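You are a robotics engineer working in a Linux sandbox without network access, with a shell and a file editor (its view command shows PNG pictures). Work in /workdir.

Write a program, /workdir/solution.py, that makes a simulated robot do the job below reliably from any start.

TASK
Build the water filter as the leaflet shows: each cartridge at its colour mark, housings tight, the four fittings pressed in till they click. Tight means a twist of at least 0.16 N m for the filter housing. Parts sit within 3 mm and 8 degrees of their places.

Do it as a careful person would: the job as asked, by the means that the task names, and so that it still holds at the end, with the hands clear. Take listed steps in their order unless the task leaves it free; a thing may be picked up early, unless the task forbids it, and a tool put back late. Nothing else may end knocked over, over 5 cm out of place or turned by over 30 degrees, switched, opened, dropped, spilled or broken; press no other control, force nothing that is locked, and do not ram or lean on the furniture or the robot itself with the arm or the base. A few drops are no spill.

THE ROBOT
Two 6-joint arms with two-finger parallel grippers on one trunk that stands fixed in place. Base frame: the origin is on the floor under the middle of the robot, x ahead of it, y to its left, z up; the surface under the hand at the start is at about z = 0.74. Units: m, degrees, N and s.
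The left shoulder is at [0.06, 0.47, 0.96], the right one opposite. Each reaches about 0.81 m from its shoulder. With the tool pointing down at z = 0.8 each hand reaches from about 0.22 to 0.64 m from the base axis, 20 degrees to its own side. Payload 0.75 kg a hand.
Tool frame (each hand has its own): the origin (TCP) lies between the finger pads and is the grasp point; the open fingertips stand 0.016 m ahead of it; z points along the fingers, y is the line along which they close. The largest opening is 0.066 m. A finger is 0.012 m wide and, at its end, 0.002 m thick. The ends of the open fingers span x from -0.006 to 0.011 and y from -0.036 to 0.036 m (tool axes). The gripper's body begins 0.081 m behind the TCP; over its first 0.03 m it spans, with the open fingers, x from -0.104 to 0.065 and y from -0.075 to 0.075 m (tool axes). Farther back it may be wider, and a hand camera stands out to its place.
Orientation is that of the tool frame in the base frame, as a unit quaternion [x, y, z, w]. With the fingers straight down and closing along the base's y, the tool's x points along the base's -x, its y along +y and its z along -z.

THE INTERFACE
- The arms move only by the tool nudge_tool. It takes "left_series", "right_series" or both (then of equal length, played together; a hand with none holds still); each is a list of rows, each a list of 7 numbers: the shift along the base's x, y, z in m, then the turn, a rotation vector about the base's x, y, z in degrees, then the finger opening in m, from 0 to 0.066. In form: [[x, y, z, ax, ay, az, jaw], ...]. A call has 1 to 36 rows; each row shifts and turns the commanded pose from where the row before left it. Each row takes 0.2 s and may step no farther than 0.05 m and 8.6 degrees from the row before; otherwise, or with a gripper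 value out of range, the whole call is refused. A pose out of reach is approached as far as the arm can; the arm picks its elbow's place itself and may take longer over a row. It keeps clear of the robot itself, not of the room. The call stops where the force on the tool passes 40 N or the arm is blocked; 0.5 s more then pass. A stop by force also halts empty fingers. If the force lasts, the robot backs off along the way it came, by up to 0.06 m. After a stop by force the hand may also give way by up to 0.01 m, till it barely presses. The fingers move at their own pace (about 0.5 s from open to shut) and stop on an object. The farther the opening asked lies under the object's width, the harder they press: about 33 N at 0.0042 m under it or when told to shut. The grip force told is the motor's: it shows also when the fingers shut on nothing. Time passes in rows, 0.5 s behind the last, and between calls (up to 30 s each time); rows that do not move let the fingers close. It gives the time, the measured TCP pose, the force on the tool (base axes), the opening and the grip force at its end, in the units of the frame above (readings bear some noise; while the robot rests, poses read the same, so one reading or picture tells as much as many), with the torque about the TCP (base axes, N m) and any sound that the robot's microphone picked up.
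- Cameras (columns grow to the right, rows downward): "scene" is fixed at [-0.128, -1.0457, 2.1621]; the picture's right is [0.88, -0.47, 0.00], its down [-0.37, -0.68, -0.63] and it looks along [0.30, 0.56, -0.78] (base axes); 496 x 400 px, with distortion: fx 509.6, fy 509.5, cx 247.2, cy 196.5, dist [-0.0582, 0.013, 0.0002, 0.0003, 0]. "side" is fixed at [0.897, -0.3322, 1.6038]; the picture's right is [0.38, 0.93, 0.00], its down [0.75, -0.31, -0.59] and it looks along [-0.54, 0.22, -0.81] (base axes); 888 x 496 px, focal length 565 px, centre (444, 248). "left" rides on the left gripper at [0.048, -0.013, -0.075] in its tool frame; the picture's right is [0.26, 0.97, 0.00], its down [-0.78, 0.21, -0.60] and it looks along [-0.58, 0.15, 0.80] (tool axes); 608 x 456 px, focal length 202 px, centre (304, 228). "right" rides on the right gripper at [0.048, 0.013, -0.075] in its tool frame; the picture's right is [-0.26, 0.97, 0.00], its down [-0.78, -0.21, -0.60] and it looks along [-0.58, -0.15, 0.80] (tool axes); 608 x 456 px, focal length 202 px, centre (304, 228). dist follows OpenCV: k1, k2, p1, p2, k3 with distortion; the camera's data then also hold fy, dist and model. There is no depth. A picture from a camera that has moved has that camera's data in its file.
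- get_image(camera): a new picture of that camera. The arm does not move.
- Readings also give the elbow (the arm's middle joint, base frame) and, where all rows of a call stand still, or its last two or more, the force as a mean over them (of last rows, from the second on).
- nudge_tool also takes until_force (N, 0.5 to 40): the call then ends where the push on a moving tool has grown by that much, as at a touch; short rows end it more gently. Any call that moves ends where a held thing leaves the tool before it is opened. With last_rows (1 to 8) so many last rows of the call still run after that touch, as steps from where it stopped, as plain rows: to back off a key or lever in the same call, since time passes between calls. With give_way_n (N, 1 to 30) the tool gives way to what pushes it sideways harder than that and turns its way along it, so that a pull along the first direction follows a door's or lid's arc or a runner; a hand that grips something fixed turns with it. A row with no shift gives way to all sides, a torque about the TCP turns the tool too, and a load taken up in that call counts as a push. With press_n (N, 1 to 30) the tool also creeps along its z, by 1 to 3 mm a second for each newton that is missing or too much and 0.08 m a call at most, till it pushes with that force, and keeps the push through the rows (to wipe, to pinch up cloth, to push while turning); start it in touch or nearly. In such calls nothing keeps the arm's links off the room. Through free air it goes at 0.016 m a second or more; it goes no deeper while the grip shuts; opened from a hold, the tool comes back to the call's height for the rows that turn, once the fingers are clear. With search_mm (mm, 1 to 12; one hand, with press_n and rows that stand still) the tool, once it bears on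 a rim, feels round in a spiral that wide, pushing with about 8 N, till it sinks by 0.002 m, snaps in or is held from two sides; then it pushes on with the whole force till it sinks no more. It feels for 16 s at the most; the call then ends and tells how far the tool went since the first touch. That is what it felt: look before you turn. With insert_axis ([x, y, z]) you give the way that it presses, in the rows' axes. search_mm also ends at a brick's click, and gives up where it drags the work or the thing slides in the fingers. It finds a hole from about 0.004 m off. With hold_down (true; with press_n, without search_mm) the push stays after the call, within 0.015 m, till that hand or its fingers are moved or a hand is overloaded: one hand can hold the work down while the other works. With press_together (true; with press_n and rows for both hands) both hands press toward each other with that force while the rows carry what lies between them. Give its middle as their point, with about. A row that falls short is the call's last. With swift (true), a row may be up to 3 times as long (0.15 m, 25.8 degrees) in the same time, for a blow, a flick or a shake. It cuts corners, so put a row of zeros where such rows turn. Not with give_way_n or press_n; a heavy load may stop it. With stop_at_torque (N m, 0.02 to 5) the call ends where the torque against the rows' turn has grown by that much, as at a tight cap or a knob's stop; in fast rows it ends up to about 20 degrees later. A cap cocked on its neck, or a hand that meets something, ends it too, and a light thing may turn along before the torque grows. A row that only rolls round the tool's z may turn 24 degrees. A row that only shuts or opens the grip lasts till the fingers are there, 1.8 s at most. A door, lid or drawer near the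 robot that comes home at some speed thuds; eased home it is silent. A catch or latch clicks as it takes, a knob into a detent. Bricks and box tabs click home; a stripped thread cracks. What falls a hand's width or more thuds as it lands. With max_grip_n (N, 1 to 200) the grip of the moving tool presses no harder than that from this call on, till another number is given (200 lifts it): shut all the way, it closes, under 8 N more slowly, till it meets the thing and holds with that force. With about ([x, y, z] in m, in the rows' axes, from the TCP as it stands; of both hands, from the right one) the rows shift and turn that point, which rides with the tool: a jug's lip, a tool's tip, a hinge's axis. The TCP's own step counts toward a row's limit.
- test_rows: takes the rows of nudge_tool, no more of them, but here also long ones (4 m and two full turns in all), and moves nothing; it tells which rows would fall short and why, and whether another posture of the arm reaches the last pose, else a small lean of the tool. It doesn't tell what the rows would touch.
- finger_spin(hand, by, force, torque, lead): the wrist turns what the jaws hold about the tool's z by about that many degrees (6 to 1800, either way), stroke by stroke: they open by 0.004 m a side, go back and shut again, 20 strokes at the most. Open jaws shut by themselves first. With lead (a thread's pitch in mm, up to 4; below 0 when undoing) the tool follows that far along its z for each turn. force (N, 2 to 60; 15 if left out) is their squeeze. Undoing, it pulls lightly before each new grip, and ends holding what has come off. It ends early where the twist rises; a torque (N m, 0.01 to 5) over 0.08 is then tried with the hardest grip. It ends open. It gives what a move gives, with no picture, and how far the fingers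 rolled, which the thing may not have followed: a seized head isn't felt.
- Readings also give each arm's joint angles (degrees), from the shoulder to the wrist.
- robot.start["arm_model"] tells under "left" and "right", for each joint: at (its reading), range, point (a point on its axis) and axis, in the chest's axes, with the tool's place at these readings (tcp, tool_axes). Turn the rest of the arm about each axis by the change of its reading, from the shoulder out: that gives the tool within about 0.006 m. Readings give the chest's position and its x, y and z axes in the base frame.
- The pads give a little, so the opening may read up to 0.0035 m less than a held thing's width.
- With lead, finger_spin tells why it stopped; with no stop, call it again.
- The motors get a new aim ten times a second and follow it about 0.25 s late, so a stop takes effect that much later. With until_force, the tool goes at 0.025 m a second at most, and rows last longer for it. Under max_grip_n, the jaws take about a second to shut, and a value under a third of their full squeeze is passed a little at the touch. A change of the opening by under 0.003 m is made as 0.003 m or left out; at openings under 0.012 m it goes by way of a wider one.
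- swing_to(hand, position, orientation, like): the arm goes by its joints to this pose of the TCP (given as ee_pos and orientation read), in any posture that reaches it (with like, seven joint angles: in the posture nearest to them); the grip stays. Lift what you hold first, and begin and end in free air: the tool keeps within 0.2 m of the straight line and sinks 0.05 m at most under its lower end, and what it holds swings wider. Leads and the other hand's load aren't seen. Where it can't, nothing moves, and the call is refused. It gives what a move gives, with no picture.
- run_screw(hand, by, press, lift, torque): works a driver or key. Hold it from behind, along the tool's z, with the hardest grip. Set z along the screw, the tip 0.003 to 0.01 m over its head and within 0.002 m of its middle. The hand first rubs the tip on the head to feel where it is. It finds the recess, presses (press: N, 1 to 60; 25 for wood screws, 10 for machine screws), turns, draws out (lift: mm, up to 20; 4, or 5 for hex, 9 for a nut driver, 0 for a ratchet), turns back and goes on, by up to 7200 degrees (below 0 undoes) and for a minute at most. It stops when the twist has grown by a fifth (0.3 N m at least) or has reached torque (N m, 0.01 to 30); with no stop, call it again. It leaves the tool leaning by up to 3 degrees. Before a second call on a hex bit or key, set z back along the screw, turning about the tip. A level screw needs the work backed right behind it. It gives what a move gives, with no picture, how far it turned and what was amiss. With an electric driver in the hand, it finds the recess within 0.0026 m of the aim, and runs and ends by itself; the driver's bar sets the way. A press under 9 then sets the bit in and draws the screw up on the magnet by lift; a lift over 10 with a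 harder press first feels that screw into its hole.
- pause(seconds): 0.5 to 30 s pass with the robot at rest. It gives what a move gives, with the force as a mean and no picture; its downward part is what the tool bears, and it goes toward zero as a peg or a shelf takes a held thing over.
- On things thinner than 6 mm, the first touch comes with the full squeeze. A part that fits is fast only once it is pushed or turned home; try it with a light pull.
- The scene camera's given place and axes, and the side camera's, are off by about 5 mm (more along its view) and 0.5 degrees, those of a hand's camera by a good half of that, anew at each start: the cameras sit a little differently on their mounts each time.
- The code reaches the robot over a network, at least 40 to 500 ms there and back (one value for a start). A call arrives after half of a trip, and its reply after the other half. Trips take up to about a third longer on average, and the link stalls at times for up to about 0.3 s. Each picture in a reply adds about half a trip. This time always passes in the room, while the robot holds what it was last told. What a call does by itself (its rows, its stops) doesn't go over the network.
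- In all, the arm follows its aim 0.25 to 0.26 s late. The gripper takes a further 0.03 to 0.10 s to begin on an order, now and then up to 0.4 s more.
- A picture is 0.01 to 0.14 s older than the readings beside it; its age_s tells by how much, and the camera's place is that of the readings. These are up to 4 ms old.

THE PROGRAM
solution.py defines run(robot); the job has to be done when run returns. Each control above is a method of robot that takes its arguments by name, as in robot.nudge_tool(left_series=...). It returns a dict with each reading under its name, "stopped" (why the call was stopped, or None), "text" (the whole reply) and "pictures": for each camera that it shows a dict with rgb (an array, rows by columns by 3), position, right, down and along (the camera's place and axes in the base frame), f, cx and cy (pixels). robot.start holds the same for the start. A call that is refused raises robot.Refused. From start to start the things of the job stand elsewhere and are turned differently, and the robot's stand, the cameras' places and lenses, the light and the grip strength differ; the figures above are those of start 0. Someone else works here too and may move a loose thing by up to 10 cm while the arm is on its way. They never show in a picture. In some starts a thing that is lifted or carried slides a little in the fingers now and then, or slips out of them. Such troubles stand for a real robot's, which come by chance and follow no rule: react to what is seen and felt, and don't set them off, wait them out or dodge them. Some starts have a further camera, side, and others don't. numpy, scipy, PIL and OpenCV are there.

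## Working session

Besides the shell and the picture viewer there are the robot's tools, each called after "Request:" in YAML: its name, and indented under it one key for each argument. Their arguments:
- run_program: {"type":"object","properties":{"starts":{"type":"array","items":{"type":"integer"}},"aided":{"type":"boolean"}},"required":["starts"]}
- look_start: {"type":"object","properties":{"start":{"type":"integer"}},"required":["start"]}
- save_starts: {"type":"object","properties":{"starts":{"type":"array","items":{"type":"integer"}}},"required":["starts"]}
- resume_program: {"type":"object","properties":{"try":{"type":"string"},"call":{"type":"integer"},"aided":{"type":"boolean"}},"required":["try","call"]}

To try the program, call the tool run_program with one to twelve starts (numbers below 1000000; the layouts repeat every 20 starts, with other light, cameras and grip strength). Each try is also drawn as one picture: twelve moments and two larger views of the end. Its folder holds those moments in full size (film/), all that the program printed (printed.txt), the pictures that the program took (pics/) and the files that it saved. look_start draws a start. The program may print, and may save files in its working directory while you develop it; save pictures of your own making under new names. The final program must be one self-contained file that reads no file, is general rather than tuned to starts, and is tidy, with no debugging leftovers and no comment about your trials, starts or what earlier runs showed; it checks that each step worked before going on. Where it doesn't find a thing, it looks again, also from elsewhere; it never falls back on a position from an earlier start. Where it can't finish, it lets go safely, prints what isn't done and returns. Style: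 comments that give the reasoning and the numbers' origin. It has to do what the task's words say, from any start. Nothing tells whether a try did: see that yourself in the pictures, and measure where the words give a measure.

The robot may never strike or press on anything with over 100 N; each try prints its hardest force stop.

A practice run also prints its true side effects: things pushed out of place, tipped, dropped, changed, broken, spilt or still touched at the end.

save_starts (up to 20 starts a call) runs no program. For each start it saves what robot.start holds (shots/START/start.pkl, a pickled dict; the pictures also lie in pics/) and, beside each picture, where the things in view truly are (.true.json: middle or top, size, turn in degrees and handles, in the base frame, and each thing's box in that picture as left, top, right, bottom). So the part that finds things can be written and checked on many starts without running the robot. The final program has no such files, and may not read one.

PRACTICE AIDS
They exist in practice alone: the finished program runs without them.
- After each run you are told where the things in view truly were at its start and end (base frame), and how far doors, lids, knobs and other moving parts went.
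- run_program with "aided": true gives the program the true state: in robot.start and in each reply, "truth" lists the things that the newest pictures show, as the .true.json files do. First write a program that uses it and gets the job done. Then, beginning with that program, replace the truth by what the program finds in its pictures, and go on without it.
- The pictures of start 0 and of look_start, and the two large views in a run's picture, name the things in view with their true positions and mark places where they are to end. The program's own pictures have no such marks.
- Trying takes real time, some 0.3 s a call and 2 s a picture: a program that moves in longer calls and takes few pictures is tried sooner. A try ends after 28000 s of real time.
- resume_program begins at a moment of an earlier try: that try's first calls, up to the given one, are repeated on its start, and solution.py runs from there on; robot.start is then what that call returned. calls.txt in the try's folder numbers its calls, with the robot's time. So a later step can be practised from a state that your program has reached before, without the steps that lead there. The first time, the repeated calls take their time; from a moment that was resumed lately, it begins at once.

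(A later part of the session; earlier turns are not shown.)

View /workdir/runs/025_start7/film.png

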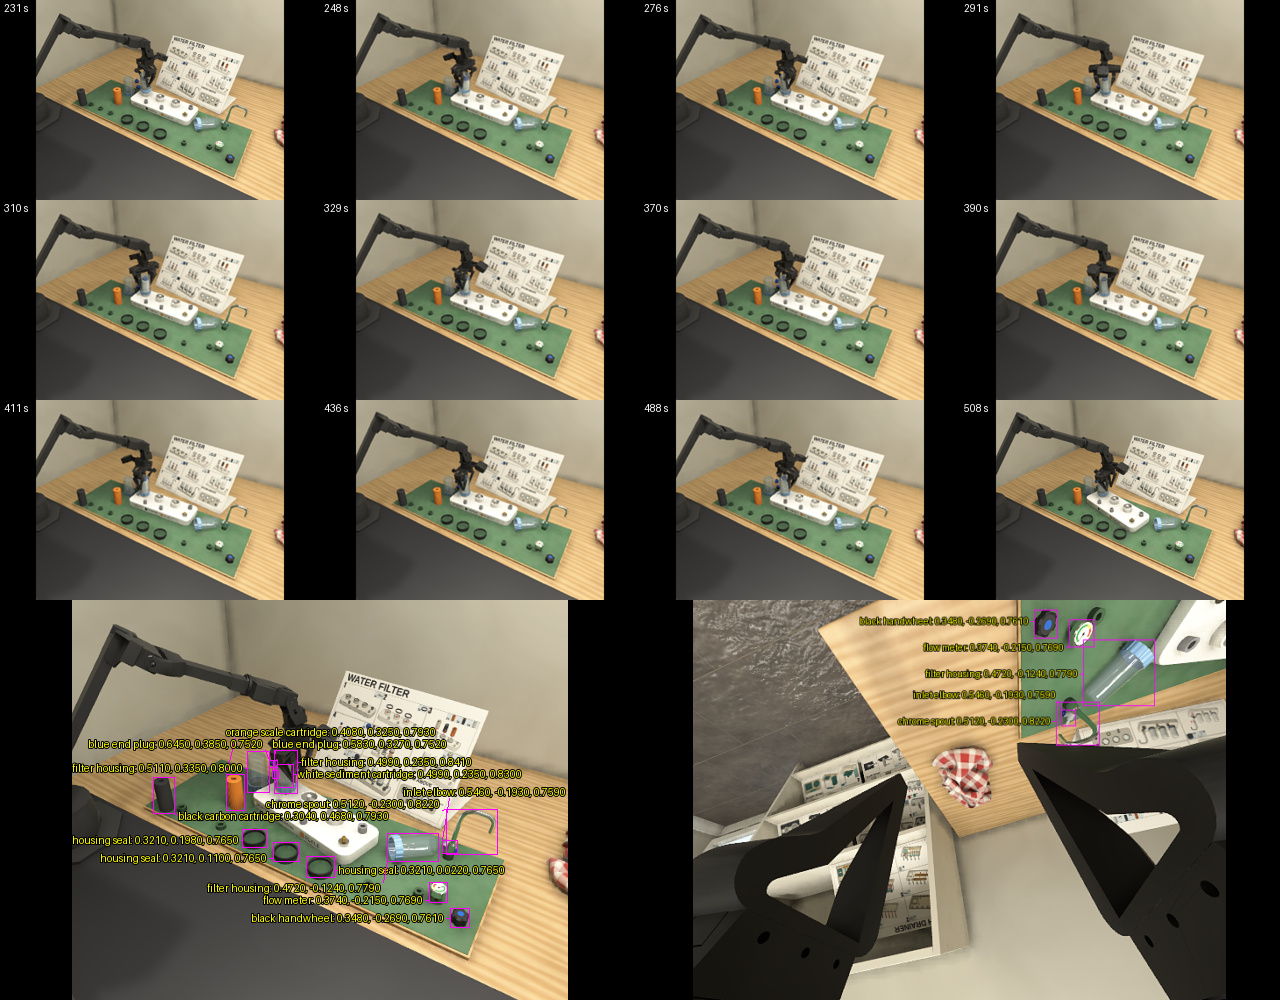

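```bash
cd /workdir && ls && wc -l src/*.py dev/*.py && cat src/a_base.py src/b_view.py
```

```text
dev
pics
runs
shots
solution.py
src
start0
   138 src/a_base.py
   194 src/b_view.py
   110 src/c_shapes.py
   182 src/d_parts.py
   246 src/e_arm.py
   127 src/f_plan.py
    18 src/g_sight.py
    12 src/i_job.py
    56 dev/armfit.py
    43 dev/ba.py
    47 dev/ba2.py
     3 dev/build.py
    19 dev/cam.py
    19 dev/crops.py
   104 dev/devx.py
    79 dev/dims.py
    26 dev/dims2.py
    60 dev/edge.py
    45 dev/fing.py
    21 dev/fric.py
    68 dev/geo.py
    23 dev/hull.py
    29 dev/kin.py
    48 dev/label.py
    29 dev/lagfit.py
    23 dev/lagfit2.py
    25 dev/lagplot.py
  1041 dev/lib.py
    26 dev/mv.py
    20 dev/ortho.py
    15 dev/peek.py
    20 dev/plantest.py
    20 dev/rec.py
    19 dev/resid.py
    11 dev/sheet.py
     7 dev/shots.py
     6 dev/show.py
    14 dev/stiff.py
     8 dev/sub.py
    10 dev/truthworld.py
    61 dev/xs.py
    14 dev/zoom.py
  3086 total
from itertools import chain, product

import cv2
import numpy as np
from scipy.ndimage import gaussian_filter1d
from scipy.sparse.csgraph import dijkstra
from scipy.spatial import ConvexHull
from scipy.spatial.transform import Rotation

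# ------------------------------------------------------------------ geometry
# Lengths are in mm, angles in radians, poses are 4 x 4 matrices (or stacks of them).
DEG = np.pi / 180
X, Y, Z = np.eye(3)


def norm(v):
    return np.linalg.norm(v, axis=-1)


def unit(v):
    return v / np.maximum(norm(v), 1e-12)[..., None]


def dot(a, b):
    return (a * b).sum(-1)


def wrap(angle):
    return (angle + np.pi) % (2 * np.pi) - np.pi


def shift(p):
    p = np.asarray(p, float)
    pose = np.tile(np.eye(4), p.shape[:-1] + (1, 1))
    pose[..., :3, 3] = p
    return pose


def turn(axis, angle=1.0):
    """Rotation by the vector axis * angle."""
    v = np.asarray(angle, float)[..., None] * np.asarray(axis, float)
    pose = shift(np.zeros_like(v))
    pose[..., :3, :3] = Rotation.from_rotvec(v.reshape(-1, 3)).as_matrix().reshape(v.shape + (3,))
    return pose


def invert(pose):
    out = pose.copy()
    out[..., :3, :3] = np.swapaxes(pose[..., :3, :3], -1, -2)
    out[..., :3, 3] = -np.einsum('...ji,...j->...i', pose[..., :3, :3], pose[..., :3, 3])
    return out


def place(pose):
    return pose[..., :3, 3]


def spin(pose, vectors):
    return vectors @ np.swapaxes(pose[..., :3, :3], -1, -2)


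def carry(pose, points):
    return spin(pose, points) + (place(pose)[..., None, :] if np.ndim(points) > 1 else place(pose))


def difference(to, start):
    """Shift and rotation vector, in the outer axes, that take one pose to another."""
    rotation = to[..., :3, :3] @ np.swapaxes(start[..., :3, :3], -1, -2)
    return np.concatenate([place(to) - place(start), Rotation.from_matrix(rotation).as_rotvec()], -1)


def moved(pose, step):
    """The inverse of difference."""
    step = np.asarray(step, float)
    return shift(place(pose) + step[..., :3]) @ turn(step[..., 3:]) @ shift(-place(pose)) @ pose


def about(point, axis, angle):
    return shift(point) @ turn(axis, angle) @ shift(-np.asarray(point, float))


def between(a, b, count):
    """Poses along the straight way from a (left out) to b."""
    return moved(a, np.linspace(0, 1, count + 1)[1:, None] * difference(b, a))


def axes(x, y, z, origin=(0, 0, 0)):
    pose = shift(origin)
    u, _, v = np.linalg.svd(np.array([x, y, z], float).T)
    pose[:3, :3] = u @ v
    return pose


# ---------------------------------------------------------------- kinematics
# From robot.start["arm_model"]: waist, shoulder, elbow, then a roll-pitch-roll wrist.
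UPPER_ARM, FOREARM, HAND = np.array([59.6, 0, 300]), 300.0, 199.75
# Joint ranges that are used: short of the stops, of a straight elbow (11 degrees) and of a straight wrist.
LOW = np.array([-150, -95, 24, -160, 10, -168]) * DEG
HIGH = np.array([150, 66, 165, 160, 120, 168]) * DEG
# About how far the hand moves per radian of each joint.
LEVERS = np.array([600, 600, 450, 170, 220, 100])


def links(q):
    """Elbow, wrist and tool poses in the shoulder's frame."""
    q = np.moveaxis(np.asarray(q, float), -1, 0)
    elbow = turn(Z, q[0]) @ turn(Y, q[1]) @ shift(UPPER_ARM) @ turn(Y, q[2])
    wrist = elbow @ shift(FOREARM * Z) @ turn(Z, q[3]) @ turn(Y, q[4])
    return elbow, wrist, wrist @ turn(Z, q[5]) @ shift(HAND * Z)


def forward(q):
    return links(q)[2]


def inverse(tool):
    """Joints for a tool pose in the shoulder's frame (elbow up, wrist pitch positive); NaN out of reach."""
    wrist = place(tool) - HAND * tool[..., :3, 2]
    reach, upper, crank = norm(wrist), norm(UPPER_ARM), np.arctan2(UPPER_ARM[0], UPPER_ARM[2])
    far = reach > upper + FOREARM
    q0 = np.arctan2(wrist[..., 1], wrist[..., 0])
    q1 = (np.arctan2(norm(wrist[..., :2]), wrist[..., 2]) - crank
          - np.arccos(np.clip((upper ** 2 + reach ** 2 - FOREARM ** 2) / (2 * upper * reach), -1, 1)))
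    q2 = np.arccos(np.clip((reach ** 2 - upper ** 2 - FOREARM ** 2) / (2 * upper * FOREARM), -1, 1)) + crank
    m = turn(Y, -q1 - q2) @ turn(Z, -q0) @ tool
    q = np.stack([q0, q1, q2, np.arctan2(m[..., 1, 2], m[..., 0, 2]), np.arccos(np.clip(m[..., 2, 2], -1, 1)),
                  np.arctan2(m[..., 2, 1], -m[..., 2, 0])], -1)
    return np.where(far[..., None], np.nan, q)


def jacobian(q):
    """The tool's shift and turn (rows) per radian of each joint (columns)."""
    return difference(forward(q + 1e-6 * np.eye(6)), forward(q)).T / 1e-6


def slack(q):
    """How far the joints are inside their ranges; below zero outside."""
    return np.nan_to_num(np.minimum(q - LOW, HIGH - q).min(-1), nan=-1.0)
# -------------------------------------------------------------------- vision
# Along a ray from a surface, the distances at which it is tested for running into something.
RAY = np.array([1.5, 3, 5, 8, 12, 17, 23, 31, 41, 54, 70, 90, 115])


class View:
    """A picture and the pose of its camera (x right, y down, z along the view)."""

    def __init__(self, picture, pose):
        self.pose = pose
        self.image = picture['rgb'].astype(np.float32) / 255
        self.size = np.array(self.image.shape[1::-1])
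        self.focal = np.array([picture['f'], picture.get('fy', picture['f'])])
        self.centre = np.array([picture['cx'], picture['cy']]) - 0.5      # pixel indices count from their middles
        self.dist = np.array(picture.get('dist', np.zeros(5)), float)
        self.fingers = np.zeros((0, 3)), np.zeros(0)                    # balls that stand in the view

    @property
    def eye(self):
        return place(self.pose)

    def move(self, pose):
        """Gives the camera another pose; the fingers go with it."""
        self.fingers = carry(pose @ invert(self.pose), self.fingers[0]), self.fingers[1]
        self.pose = pose

    def project(self, points):
        local = (points - self.eye) @ self.pose[:3, :3]
        flat = local[..., :2] / np.maximum(local[..., 2:], 1e-3)
        r2 = np.minimum(dot(flat, flat), 2)[..., None]
        return flat * (1 + r2 * (self.dist[0] + r2 * self.dist[1])) * self.focal + self.centre

    def rays(self, pixels):
        bent = flat = (pixels - self.centre) / self.focal
        for _ in range(3):
            r2 = np.minimum(dot(flat, flat), 2)[..., None]
            flat = bent / (1 + r2 * (self.dist[0] + r2 * self.dist[1]))
        return unit(np.concatenate([flat, np.ones_like(flat[..., :1])], -1) @ self.pose[:3, :3].T)

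    def at_height(self, pixels, z):
        rays = self.rays(pixels)
        return self.eye + rays * ((z - self.eye[2]) / np.minimum(rays[..., 2], -1e-3))[..., None]

    def shows(self, points, border=3):
        pixels = self.project(points)
        return ((pixels > border) & (pixels < self.size - 1 - border)).all(-1)

    def sees(self, points, world=None, without=()):
        """Which points are in the picture and not behind the fingers or another thing."""
        centres, radii = self.fingers
        reach, rays = norm(points - self.eye), unit(points - self.eye)
        depth = np.minimum(rays @ (centres - self.eye).T, reach[..., None])
        passing = dot(centres - self.eye, centres - self.eye) - depth * (2 * rays @ (centres - self.eye).T - depth)
        seen = self.shows(points) & (passing > (radii + 2) ** 2).all(-1)
        if world:
            steps = np.minimum(RAY[2:], reach[seen, None])[..., None]
            seen[seen] = world.distance(points[seen, None] - rays[seen, None] * steps, 0, without, 0.1).min(1) > -1
        return seen

    def across(self, points, along, outward):
        """Pixels of edge points, their outward normals, and how far they move along these per mm."""
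        pixels = self.project(points)
        slope = np.stack([(self.project(points + 0.1 * axis) - pixels) / 0.1 for axis in (X, Y, Z)], -1)
        tangent = unit(np.einsum('nij,nj->ni', slope, along))
        normal = tangent[:, ::-1] * [-1, 1]
        gain = np.einsum('ni,nij->nj', normal, slope)
        sign = np.where(dot(gain, outward) < 0, -1, 1)[:, None]
        return pixels, normal * sign, gain * sign


def camera_pose(picture):
    return axes(picture['right'], picture['down'], picture['along'], np.array(picture['position']) * 1000)


def sample(image, pixels):
    flat = np.clip(pixels, -10, 5000).astype(np.float32).reshape(-1, pixels.shape[-2], 2)
    values = cv2.remap(image, flat, None, cv2.INTER_LINEAR, borderMode=cv2.BORDER_REPLICATE)
    return values.reshape(pixels.shape[:-1] + image.shape[2:])


def profiles(image, pixels, normal, span):
    """Values along each normal, in half pixels, averaged over three pixels along the edge."""
    steps = np.arange(-span, span + 0.25, 0.5)
    line = pixels[:, None] + steps[:, None] * normal[:, None]
    side = normal[:, None, ::-1] * [-1, 1]
    return steps, sum(sample(image, line + k * side) for k in (-1, 0, 1)) / 3


def peaks(steps, strength, count=4):
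    """Places and weights (0 to 1) of each row's best maxima; a strength of 1 is a clear edge."""
    middle = strength[:, 1:-1]
    value = np.where((middle > strength[:, :-2]) & (middle >= strength[:, 2:]), middle, 0)
    row, best = np.arange(len(value))[:, None], np.argsort(-value, axis=1)[:, :count]
    a, b, c = (strength[row, best + k] for k in range(3))
    where = steps[best + 1] + 0.5 * np.clip(0.5 * (a - c) / np.minimum(a - 2 * b + c, -1e-9), -1, 1)
    value = np.maximum(value[row, best], 0)
    return where, np.clip(value - 0.3, 0, 1) * np.sqrt(value / np.maximum(value[:, :1], 1e-9))


def align(found, weight, jacobian, mean, spread, widths, tries=0):
    """The step x for which jacobian @ x best meets one of the edges found for each point.

    The prior is N(mean, spread). Matches are soft and narrow down through widths (pixels); with tries, the
    best of so many random draws from the prior are followed too. Gives score, x, information and matches.
    """
    firm, starts = np.linalg.inv(spread), [np.zeros_like(mean)]
    if tries:
        draws = mean + np.random.default_rng(0).standard_normal((tries, len(mean))) @ np.linalg.cholesky(spread).T
        some = slice(None, None, 1 + len(found) // 150)
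        miss = (draws @ jacobian[some].T)[:, :, None] - found[some]
        starts += list(draws[np.argsort(-(weight[some] * np.exp(-0.5 * (miss / widths[0]) ** 2)).max(2).sum(1))[:6]])
    results = []
    for x in starts:
        for width in np.repeat(widths, 2):
            match = weight * np.exp(-0.5 * ((found - (jacobian @ x)[:, None]) / width) ** 2)
            share = match / (match.sum(1, keepdims=True) + 0.15) / width ** 2
            information = (jacobian.T * share.sum(1)) @ jacobian
            x = np.linalg.solve(information + firm, jacobian.T @ dot(share, found) + firm @ mean)
        results.append((match.max(1).sum() - 0.5 * (x - mean) @ firm @ (x - mean), x, information, match.max(1)))
    return max(results, key=lambda result: result[0])


def circle(centre, radius, count):
    """Points, tangents and outward directions of a level circle."""
    angle = (np.arange(count) + 0.5) / count * 2 * np.pi
    out = np.stack([np.cos(angle), np.sin(angle), 0 * angle], -1)
    return np.array(centre) + radius * out, np.cross(Z, out), out


def outline(low, high, radius, z, spacing):
    """The same for a level rectangle with round corners."""
    middle, half = (np.array(low) + high) / 2, (np.array(high) - low) / 2 - radius
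    corners = np.c_[middle + half * [[1, 1], [-1, 1], [-1, -1], [1, -1]], [z] * 4]
    points, outs = [], []
    for k, (a, b) in enumerate(zip(corners, np.roll(corners, -1, 0))):
        arc, side = int(radius * 1.6 / spacing), int(norm(b - a) / spacing)
        angle = np.r_[k + (np.arange(arc) + 0.5) / max(arc, 1), [k + 1] * side] * np.pi / 2
        outs.append(np.stack([np.cos(angle), np.sin(angle), 0 * angle], -1))
        points.append(a + np.r_[[0] * arc, (np.arange(side) + 0.5) / side][:, None] * (b - a) + radius * outs[-1])
    return np.vstack(points), np.cross(Z, np.vstack(outs)), np.vstack(outs)


# ----------------------------------------------------------- the fixed things
# The work frame has the board's axes and its origin on the board under the middle seal. The figures were
# measured by bundle adjustment of hand-camera pictures.
TABLE = -11.0
BOARD = (-38.9, -416.1), (248.5, 415.2)
MANIFOLD, DECK = ((109.0, -165.2), (236.2, 164.3)), 31.4
NECKS = [np.array([189.2, 27.75 + k * 88.0, 0]) for k in (1, 0, -1)]
NECK_TOP = 53.3
SOCKETS = {'elbow': (129.2, 71.8), 'meter': (129.2, -16.3), 'spout': (203.4, -132.5), 'wheel': (141.1, -132.4)}
SEALS = [np.array([0, k * 88.0, 0]) for k in (1, 0, -1)]


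def landmarks():
    """Edges of the fixed things: points, tangents, outward directions, and the colour step across each.

    Facing is 1 for an edge that shows only on the camera's side, -1 only on the far side, 0 for any.
    """
    grey = np.ones(3) / 3
    edges = [(outline(*BOARD, 0, 0, 12), np.array([1, -0.5, -0.3]) / 0.04, 0),
             (outline(*MANIFOLD, 24.5, DECK, 5.5), np.array([-0.3, 0, -0.7]) / 0.05, 0)]
    for neck in NECKS:
        edges += [(circle(neck + NECK_TOP * Z, 19.8, 20), grey / 0.03, 0),
                  (circle(neck + 56.3 * Z, 5.8, 8), -grey / 0.03, 0),
                  (circle(neck + DECK * Z, 23.0, 16), grey / 0.03, 1)]
    for name, top, radius, hole in (('elbow', 47.6, 9.1, 4.1), ('meter', 47.6, 9.1, 4.1), ('spout', 47.0, 10.5, 5.6)):
        edges += [(circle((*SOCKETS[name], top), hole, 10), grey / 0.03, 0),
                  (circle((*SOCKETS[name], top), radius, 14), grey / 0.03, -1),
                  (circle((*SOCKETS[name], DECK), radius, 14), grey / 0.03, 1)]
    columns = [(*edge, np.tile(step, (len(edge[0]), 1)), np.full(len(edge[0]), facing))
               for edge, step, facing in edges]
    return [np.concatenate(column) for column in zip(*columns)]


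LANDMARKS = landmarks()


def register(view, world, spread, stages):
    """Moves the view's camera till the fixed edges fit. Gives the information gained and the share that fit."""
    points, along, outward, step, facing = LANDMARKS
    prior, information, matched = view.pose, np.zeros((6, 6)), np.zeros(1)
    for span, widths, tries in stages:
        use = view.sees(points, world) & ((facing == 0) | (facing * dot(unit(view.eye - points), outward) > 0.05))
        if use.sum() < 20:
            return np.zeros((6, 6)), 0.0
        pixels, normal, gain = view.across(points[use], along[use], outward[use])
        steps, colours = profiles(view.image, pixels, normal, span)
        strength = 2 * gaussian_filter1d(dot(colours, step[use, None]), 1.5, axis=1, order=1)
        found, weight = peaks(steps, strength)
        jacobian = -np.c_[gain, np.cross(points[use] - view.eye, gain)]
        _, x, information, matched = align(found, weight, jacobian, difference(prior, view.pose), spread, widths, tries)
        view.move(moved(view.pose, x))
    return information, matched.mean()
```

```bash
cd /workdir && cat src/c_shapes.py src/d_parts.py
```

```text
# -------------------------------------------------------------------- shapes
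COLOURS = ['board', 'wood', 'white', 'black', 'orange', 'blue', 'collar', 'clear', 'grey', 'chrome', 'brass', 'red']
DIRECTIONS = unit(np.array([p for p in np.ndindex(5, 5, 5) if {0, 4} & set(p)]) - 2.0)


class Piece:
    """A body of revolution with a convex profile: (radius, height) pairs, counter-clockwise."""

    def __init__(self, colour, profile, pose=np.eye(4), sector=(0, 360)):
        self.colour, self.pose, self.sector = COLOURS.index(colour), pose, np.array(sector) * DEG
        self.corners = np.array(profile, float)
        self.sides = np.roll(self.corners, -1, 0) - self.corners
        self.normals = unit(self.sides[:, ::-1] * [1, -1])
        self.real = 2 * self.corners[:, 0] + self.sides[:, 0] > 0            # not the axis itself
        self.paint = np.ptp(self.corners[:, 1]) < 0.5

    def distance(self, points):
        local = (points - place(self.pose)) @ self.pose[:3, :3]
        radius = np.hypot(local[..., 0], local[..., 1])
        distance = np.full(radius.shape, -np.inf)
        for normal, corner in zip(self.normals[self.real], self.corners[self.real]):
            np.maximum(distance, normal[0] * radius + (normal[1] * local[..., 2] - normal @ corner), out=distance)
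        return distance

    def revolve(self, pair, angles):
        """A vector given in the profile's plane, at these angles round the axis."""
        return spin(self.pose, np.stack([pair[0] * np.cos(angles), pair[0] * np.sin(angles), pair[1] + 0 * angles], -1))

    def edges(self):
        """What can become an outline: points, tangents, and the normals of the two faces that meet there."""
        for k, (corner, side, normal) in enumerate(zip(self.corners, self.sides, self.normals)):
            angles = np.linspace(*self.sector, int(np.ptp(self.sector) * np.sqrt(corner[0]) * 1.5), endpoint=False)
            if not self.paint or normal[1] > 0.5 or self.normals[k - 1, 1] > 0.5:
                yield (self.revolve(corner, angles), self.revolve((1, 0), angles + np.pi / 2),
                       self.revolve(self.normals[k - 1], angles), self.revolve(normal, angles))
            count = int(abs(side[1]) / 3 * self.real[k])
            angles = np.arange(48) * np.pi / 24
            for share in (np.arange(count) + 0.5) / max(count, 1):
                yield (self.revolve(corner + share * side, angles), self.revolve(unit(side), angles),
                       self.revolve(normal, angles - np.pi / 48), self.revolve(normal, angles + np.pi / 48))

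    def skin(self, spacing):
        """Points on the surface, with their normals scaled by the area that each stands for."""
        for corner, side, normal in zip(self.corners[self.real], self.sides[self.real], self.normals[self.real]):
            rings = int(norm(side) / spacing) + 1
            for k in range(rings):
                point = corner + (k + 0.5) / rings * side
                count = int(np.ptp(self.sector) * point[0] / spacing) + 3
                angles = self.sector[0] + (np.arange(count) + 0.25 + k % 2 / 2) / count * np.ptp(self.sector)
                area = np.ptp(self.sector) * point[0] / count * norm(side) / rings
                yield self.revolve(point, angles), self.revolve(normal, angles) * area


def disc(colour, radius, bottom, top, chamfers=(0, 0), bore=0, **more):
    low, high = chamfers
    profile = [(bore, bottom), (radius - low, bottom), (radius, bottom + low), (radius, top - high),
               (radius - high, top), (bore, top)]
    return Piece(colour, list(dict.fromkeys(profile)), **more)


def bend(colour, radius, points):
    """A tube through points (x, z) of the x-z plane."""
    return [disc(colour, radius, -0.5, np.hypot(x1 - x0, z1 - z0) + 0.5,
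                 pose=shift((x0, 0, z0)) @ turn(Y, np.arctan2(x1 - x0, z1 - z0)))
            for (x0, z0), (x1, z1) in zip(points, points[1:])]


class Shape:
    """A rigid thing made of pieces. A part's z is its axis, and its origin is the end that goes in first."""

    def __init__(self, pieces, spacing=5.0):
        self.pieces = pieces
        self.solid = [piece for piece in pieces if not piece.paint]
        self.opaque = [piece for piece in self.solid if COLOURS[piece.colour] != 'clear']

        def gather(samples):
            rows = [(row[0] + place(piece.pose), *row[1:], np.full(len(row[0]), piece.colour),
                     np.full(len(row[0]), piece.paint)) for piece in pieces for row in samples(piece)]
            return [np.concatenate(column) for column in zip(*rows)]

        self.edges = gather(Piece.edges)
        self.feet = self.edges[0][ConvexHull(self.edges[0]).vertices]
        low, high = self.edges[0].min(0), self.edges[0].max(0)
        self.middle, self.height = (low + high) / 2, high[2]
        self.radius = norm(self.edges[0] - self.middle).max()
        points, normals, colours, paint = gather(lambda piece: piece.skin(spacing))
        bare = self.distance(points + unit(normals)) > 0.5
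        for piece in pieces:
            if piece.paint and np.ptp(piece.sector) > 6:
                bare &= paint | (piece.distance(points) > 0.5)
        self.skin, self.colours, normals = points[bare], colours[bare], normals[bare]
        # The area that each skin point shows towards each direction.
        rays = self.skin[:, None] + DIRECTIONS[:, None, None] * RAY[:, None]
        self.shown = np.maximum(DIRECTIONS @ normals.T, 0) * (self.distance(rays, self.opaque).min(-1) > 0)

    def distance(self, points, pieces=None):
        """A lower bound of the distance from the surface; below zero inside."""
        return np.min([piece.distance(points) for piece in pieces or self.solid], axis=0)

    def outline(self, eye):
        """Points, tangents, outward directions and inner colours of the outline as seen from the eye."""
        points, along, first, second, colours, paint = self.edges
        sight = unit(eye - points)
        use = np.where(paint, sight[:, 2] > 0.2, dot(first, sight) * dot(second, sight) < 0)
        hidden = self.distance(points[use, None] + sight[use, None] * RAY[:, None], self.opaque).min(1) < -0.15
        backed = self.distance(points[use] - sight[use] * 1.5) < -0.15
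        use[use] = ~hidden & (paint[use] | ~backed)
        outward = first + second
        outward[paint, 2] = 0
        return points[use], along[use], outward[use], colours[use]
# ----------------------------------------------------------------- the parts
OPEN = 66.0
# The hand as balls (x, y, z, radius) in the tool frame, from its outline in the other hand's pictures. A
# finger's y counts from its inner face. The bulky balls include some 5 mm to spare.
FINGER = np.array([(x, y, z, r) for z, y, r, xs in (
    (15, 1, 1, (-0.5, 4, 8.5)), (9, 2.3, 2.3, (-2.5, 3, 8)), (1, 4, 4, (-3, 2, 7)), (-9, 6.5, 6, (-5, 1, 7)),
    (-22, 10, 9, (-7, 6)), (-40, 14.5, 12.5, (-11, 10)), (-62, 18, 15, (-16, 10))) for x in xs])
PALM = np.array([(x, y, -97, 27) for x in (-10, 3) for y in (-58, -30, 0, 30, 58)]
                + [(-50, 0, -108, 36), (-80, 0, -108, 34), (0, 0, -140, 42), (0, 0, -195, 44)])
PAD = np.array([3.0, 0, 0])                                            # the pads' centre line passes here
TURNS = turn(Z, np.arange(24) * 15 * DEG)
SIDEWAYS, UPSIDE_DOWN = turn(Y, np.pi / 2), turn(Y, np.pi)


def hand_balls(tools, jaw, side=0):
    """Centres and radii of the balls for tool poses and jaw openings. The camera sits off to one side."""
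    balls = np.vstack([FINGER, FINGER * [1, -1, 1, 1], PALM, (46, -13 * side, -83, 25)])
    opening = np.r_[[0.5] * len(FINGER), [-0.5] * len(FINGER), [0] * (len(PALM) + 1)]
    centres = balls[:, :3] + np.multiply.outer(jaw, opening[:, None] * Y)
    return carry(tools, centres), balls[:, 3]


class Kind:
    """A kind of part: its shape, the poses it can rest in, and a table of the ways to take it.

    Grasps are tool poses in the part's frame; those that differ only by the part's symmetry share a row.
    """

    def __init__(self, name, shape, rests, symmetry=TURNS, holders=()):
        self.name, self.shape, self.rests, self.symmetry, self.holders = name, shape, rests, symmetry, holders
        self.rows = []

    def add(self, rows):
        """Rows are (grasp, width, opening, way back till the fingers are clear, cost)."""
        self.rows += rows
        grasps, self.width, self.jaw, self.back, self.cost = map(np.array, zip(*self.rows))
        self.grasps = self.symmetry @ grasps[:, None]
        return self

    def handle(self, width, frame, half, heights, depths, turns=TURNS[:1], weight=0.0, cost=0.0):
        """Adds grasps across a stretch of a frame's z: at these heights, so far towards the fingertips, at any lean.

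        A short line of contact costs more, and so does a heavy part's lever: either lets it pivot in the pads.
        """
        stretch = carry(frame, np.linspace(-half, half, 41)[:, None] * Z)
        rows = []
        for height, depth, lean, azimuth in product(heights, depths, range(0, 360, 15), turns):
            grasp = frame @ shift(height * Z) @ azimuth @ turn(Y, lean * DEG) @ shift(-PAD - depth * Z)
            x, _, z = carry(invert(grasp), stretch).T
            touch = (z < 15.5) & (z > -14) & (x < 10) & (x > np.maximum(-2 - (15 - z) / 3, -7))
            length = touch.mean() * 2 * half
            if length > min(7, half):
                lever = norm(stretch[touch].mean(0) - self.shape.middle)
                back = np.clip(22 - carry(invert(grasp), self.shape.skin)[:, 2].min(), 35, 75)
                rows.append((grasp, width, min(width + 14, OPEN), back,
                             cost + (10 / length) ** 2 + weight * (lever / 20) ** 2 + (depth / 13) ** 6))
        grasps, _, jaw, back, _ = map(np.array, zip(*rows))
        fits = np.ones(len(rows), bool)
        for share, opening, room in ((0, width, -0.7), (0, jaw, 2), (0.25, jaw, 2), (0.5, jaw, 2), (0.75, jaw, 2)):
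            centres, radii = hand_balls(grasps @ shift(-share * back[:, None] * Z), opening)
            fits &= (self.shape.distance(centres) - radii).min(1) > room
        return self.add([row for row, good in zip(rows, fits) if good])


def wall_grasp(lean, side, dip=4.5):
    """A seal is pinched by the top of its wall, so that its lower half can go over a neck."""
    grasp = turn(Y, np.pi - lean * DEG)
    pad = carry(grasp, np.array([(x, 0, z) for z in range(6, 17) for x in np.linspace(-1.5 - (16 - z) / 3, 9.5, 12)]))
    lowest = pad[:, 2].min()
    return shift((-pad[pad[:, 2] < lowest + dip, 0].mean(), 26 * side, 8 - dip - lowest)) @ grasp, 4, 12, 35, 0


# Sizes are from the outlines in close pictures. A rest comes with the cost of leaving the part so, or None.
PLUG_HOLDERS = [(0, 190, 10.4), (0, 255.5, 10.4), (0, 321, 10.4)]
FITTING_HOLDERS = [(10, -195.5, 16), (45, -290, 16)]
SPOUT_HOLDER = (190, -305, 16)
UPRIGHT, PORT = TURNS[0], shift(31 * Z) @ SIDEWAYS

SEAL = Kind('seal', Shape([disc('black', 28, 0, 8, bore=24)]), [(UPRIGHT, 0)])
SEAL.add([wall_grasp(lean, side) for lean in range(-60, 61, 15) for side in (1, -1)])

CARTRIDGES = [Kind(colour + ' cartridge', Shape([disc(colour, 19, 0, 84, (1.5, 1.5), 6.2)], 8),
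                   [(UPRIGHT, 0), (SIDEWAYS, None)], np.concatenate([TURNS, shift(84 * Z) @ UPSIDE_DOWN @ TURNS])
                   ).handle(38, shift(42 * Z), 40, (0, 12, 24), (0,), weight=0.6) for colour in ('white', 'black', 'orange')]

PLUG = Kind('plug', Shape([disc('blue', 5.8, 0, 13, (1.2, 0)), disc('blue', 13, 12, 24, (0, 1.5))], 4),
            [(UPRIGHT, 4), (UPSIDE_DOWN, 0), (SIDEWAYS, 3), (turn(Y, 56 * DEG), None)], holders=PLUG_HOLDERS)
PLUG.handle(26, shift(17.3 * Z), 5.3, (0,), (3, 9)).handle(26, shift(17.3 * Z), 5.3, (-2,), (12.5,))
PLUG.handle(11.6, shift(6.5 * Z), 5.5, (-2,), (12,), cost=1)

HOUSING = Kind('housing', Shape([disc('collar', 28, 0, 16, bore=26), disc('clear', 26, 16, 98, (0, 4))], 8),
               [(UPRIGHT, 0), (UPSIDE_DOWN, None), (turn(Y, 91.3 * DEG), 8)])
HOUSING.handle(52, shift(55 * Z), 39, (-19, -7, 5, 17, 27), (0,), weight=0.6)

ELBOW = Kind('elbow', Shape([disc('grey', 3.8, 0, 17, (1, 0)), disc('grey', 8, 16, 41, (0, 2.3)),
                             disc('grey', 8, 0, 22, (0, 1.3), pose=PORT), disc('blue', 6, 21, 25, pose=PORT)], 3.5),
             [(SIDEWAYS @ TURNS[6], 0), (SIDEWAYS @ TURNS[18], 0), (UPRIGHT, None)], TURNS[:1], FITTING_HOLDERS)
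ELBOW.handle(16, shift(27.5 * Z), 11.5, (2,), (3, 11), TURNS[::12])
ELBOW.handle(33, shift((8.5, 0, 31)), 6, (0,), (3, 10, 12.5), TURNS[6::12])
ELBOW.handle(16, PORT @ shift(15 * Z), 7, (2,), (11,), TURNS[5:8], cost=2).handle(7.6, shift(8 * Z), 7, (-1,), (11,), TURNS, cost=2)

METER = Kind('meter', Shape([disc('brass', 3.8, 0, 17, (1.2, 0)), disc('chrome', 6, 16, 22), disc('chrome', 15, 21, 34),
                             disc('chrome', 16, 33.5, 36, (0, 1)), disc('white', 14.2, 36, 36.1)], 3.5),
             [(UPRIGHT, 10), (UPSIDE_DOWN, 0)] + [(turn(Y, 86 * DEG) @ roll, 4) for roll in TURNS[::3]],
             TURNS[:1], FITTING_HOLDERS)
METER.handle(32, shift(28.5 * Z), 7.5, (0,), (3, 10), TURNS).handle(7.6, shift(8 * Z), 7, (-1,), (10,), TURNS[::2], cost=2)

WHEEL = Kind('handwheel', Shape([disc('black', 15, 0, 20, (0, 3.3)), disc('blue', 6, 20, 20.1)], 4),
             [(UPRIGHT, 0), (UPSIDE_DOWN, 0), (SIDEWAYS, 4)])
WHEEL.handle(30, shift(8.5 * Z), 8.5, (3,), (7, 11))

ARCH = [(0, 38), (0, 118), (3, 130), (11, 138), (22, 141), (43, 141), (54, 138), (62, 130), (65, 118), (65, 105)]
SPOUT = Kind('spout', Shape([disc('chrome', 5.3, 0, 17, (1, 0)), disc('chrome', 9, 16, 42, (0, 4))] + bend('chrome', 5, ARCH), 6),
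             [(UPRIGHT, None), (SIDEWAYS @ TURNS[6], None), (SIDEWAYS @ TURNS[18], None)], TURNS[:1], [SPOUT_HOLDER])
SPOUT.handle(18, shift(27 * Z), 11, (3,), (3,), TURNS).handle(10, shift(80 * Z), 38, (-18, 5), (3,), TURNS, weight=0.2)


class Thing:
    def __init__(self, shape, pose):
        self.shape, self.pose = shape, pose

    @property
    def middle(self):
        return carry(self.pose, self.shape.middle)


class Part(Thing):
    def __init__(self, kind, pose):
        super().__init__(kind.shape, pose)
        self.kind, self.fitted = kind, False


def fixtures():
    def standing(at, *pieces):
        return Thing(Shape(pieces, 20), shift((*at[:2], 0)))
    return ([standing(at, disc('grey', 23, DECK, NECK_TOP, bore=19.8), disc('grey', 5.8, DECK, 58)) for at in NECKS]
            + [standing(SOCKETS[name], disc('grey', radius, DECK, 47.5))
               for name, radius in (('elbow', 9.1), ('meter', 9.1), ('spout', 10.5))]
            + [standing(SOCKETS['wheel'], disc('grey', 12, DECK, 40), disc('brass', 4, 39, 53))]
            + [standing(at, disc('board', 26, 0, 10)) for at in SEALS]
            + [standing(at, disc('board', 12.5 if at in PLUG_HOLDERS else 11, 0, at[2]))
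               for at in PLUG_HOLDERS + FITTING_HOLDERS + [SPOUT_HOLDER]])


def slab(points, corners, radius, top):
    """A lower bound of the distance from a block with round corners."""
    low, high = np.array(corners)
    x, y = (np.abs(points[..., k] - (low[k] + high[k]) / 2) - (high[k] - low[k]) / 2 + radius for k in (0, 1))
    side = np.hypot(np.maximum(x, 0), np.maximum(y, 0)) + np.minimum(np.maximum(x, y), 0) - radius
    return np.maximum(side, points[..., 2] - top)


class World:
    """Everything that a hand or a part can run into, in the work frame."""

    def __init__(self, stand):
        self.stand, self.fixtures, self.parts, self.rng = stand, fixtures(), [], np.random.default_rng(0)

    def ground(self, points):
        """Table, board, manifold, the robot's bench, the leaflet that leans back behind the manifold, the wall."""
        x, y, z = np.moveaxis(points, -1, 0)
        bench = np.maximum(x - self.stand[0, 3] - 195, z - self.stand[2, 3] - 835)
        leaflet = np.maximum(np.maximum((315 - x) * 0.89 + z * 0.46, np.abs(y + 22) - 220), z - 290)
        return np.min([z - TABLE, slab(points, BOARD, 0, 0), slab(points, MANIFOLD, 24.5, DECK), bench, leaflet,
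                       700 - y], axis=0)

    def distance(self, points, radii=0.0, without=(), limit=20.0, ground=0.0):
        """How far balls are from everything, up to the limit. The ground counts as so much farther off."""
        radii = np.broadcast_to(radii, points.shape[:-1]).ravel()
        flat = points.reshape(-1, 3)
        gap = np.minimum(self.ground(flat) - radii + ground, limit)
        low = np.nonzero(flat[:, 2] - radii < 200 + limit)[0]
        x, y = flat[low, 0], flat[low, 1]
        reach = radii[low] + limit
        for thing in self.fixtures + self.parts:
            if thing not in without:
                middle = thing.middle
                near = low[(x - middle[0]) ** 2 + (y - middle[1]) ** 2 < (reach + thing.shape.radius) ** 2]
                near = near[flat[near, 2] - radii[near] < middle[2] + thing.shape.radius + limit]
                if len(near):
                    gap[near] = np.minimum(gap[near], thing.shape.distance(carry(invert(thing.pose), flat[near])) - radii[near])
        return gap.reshape(points.shape[:-1])
```

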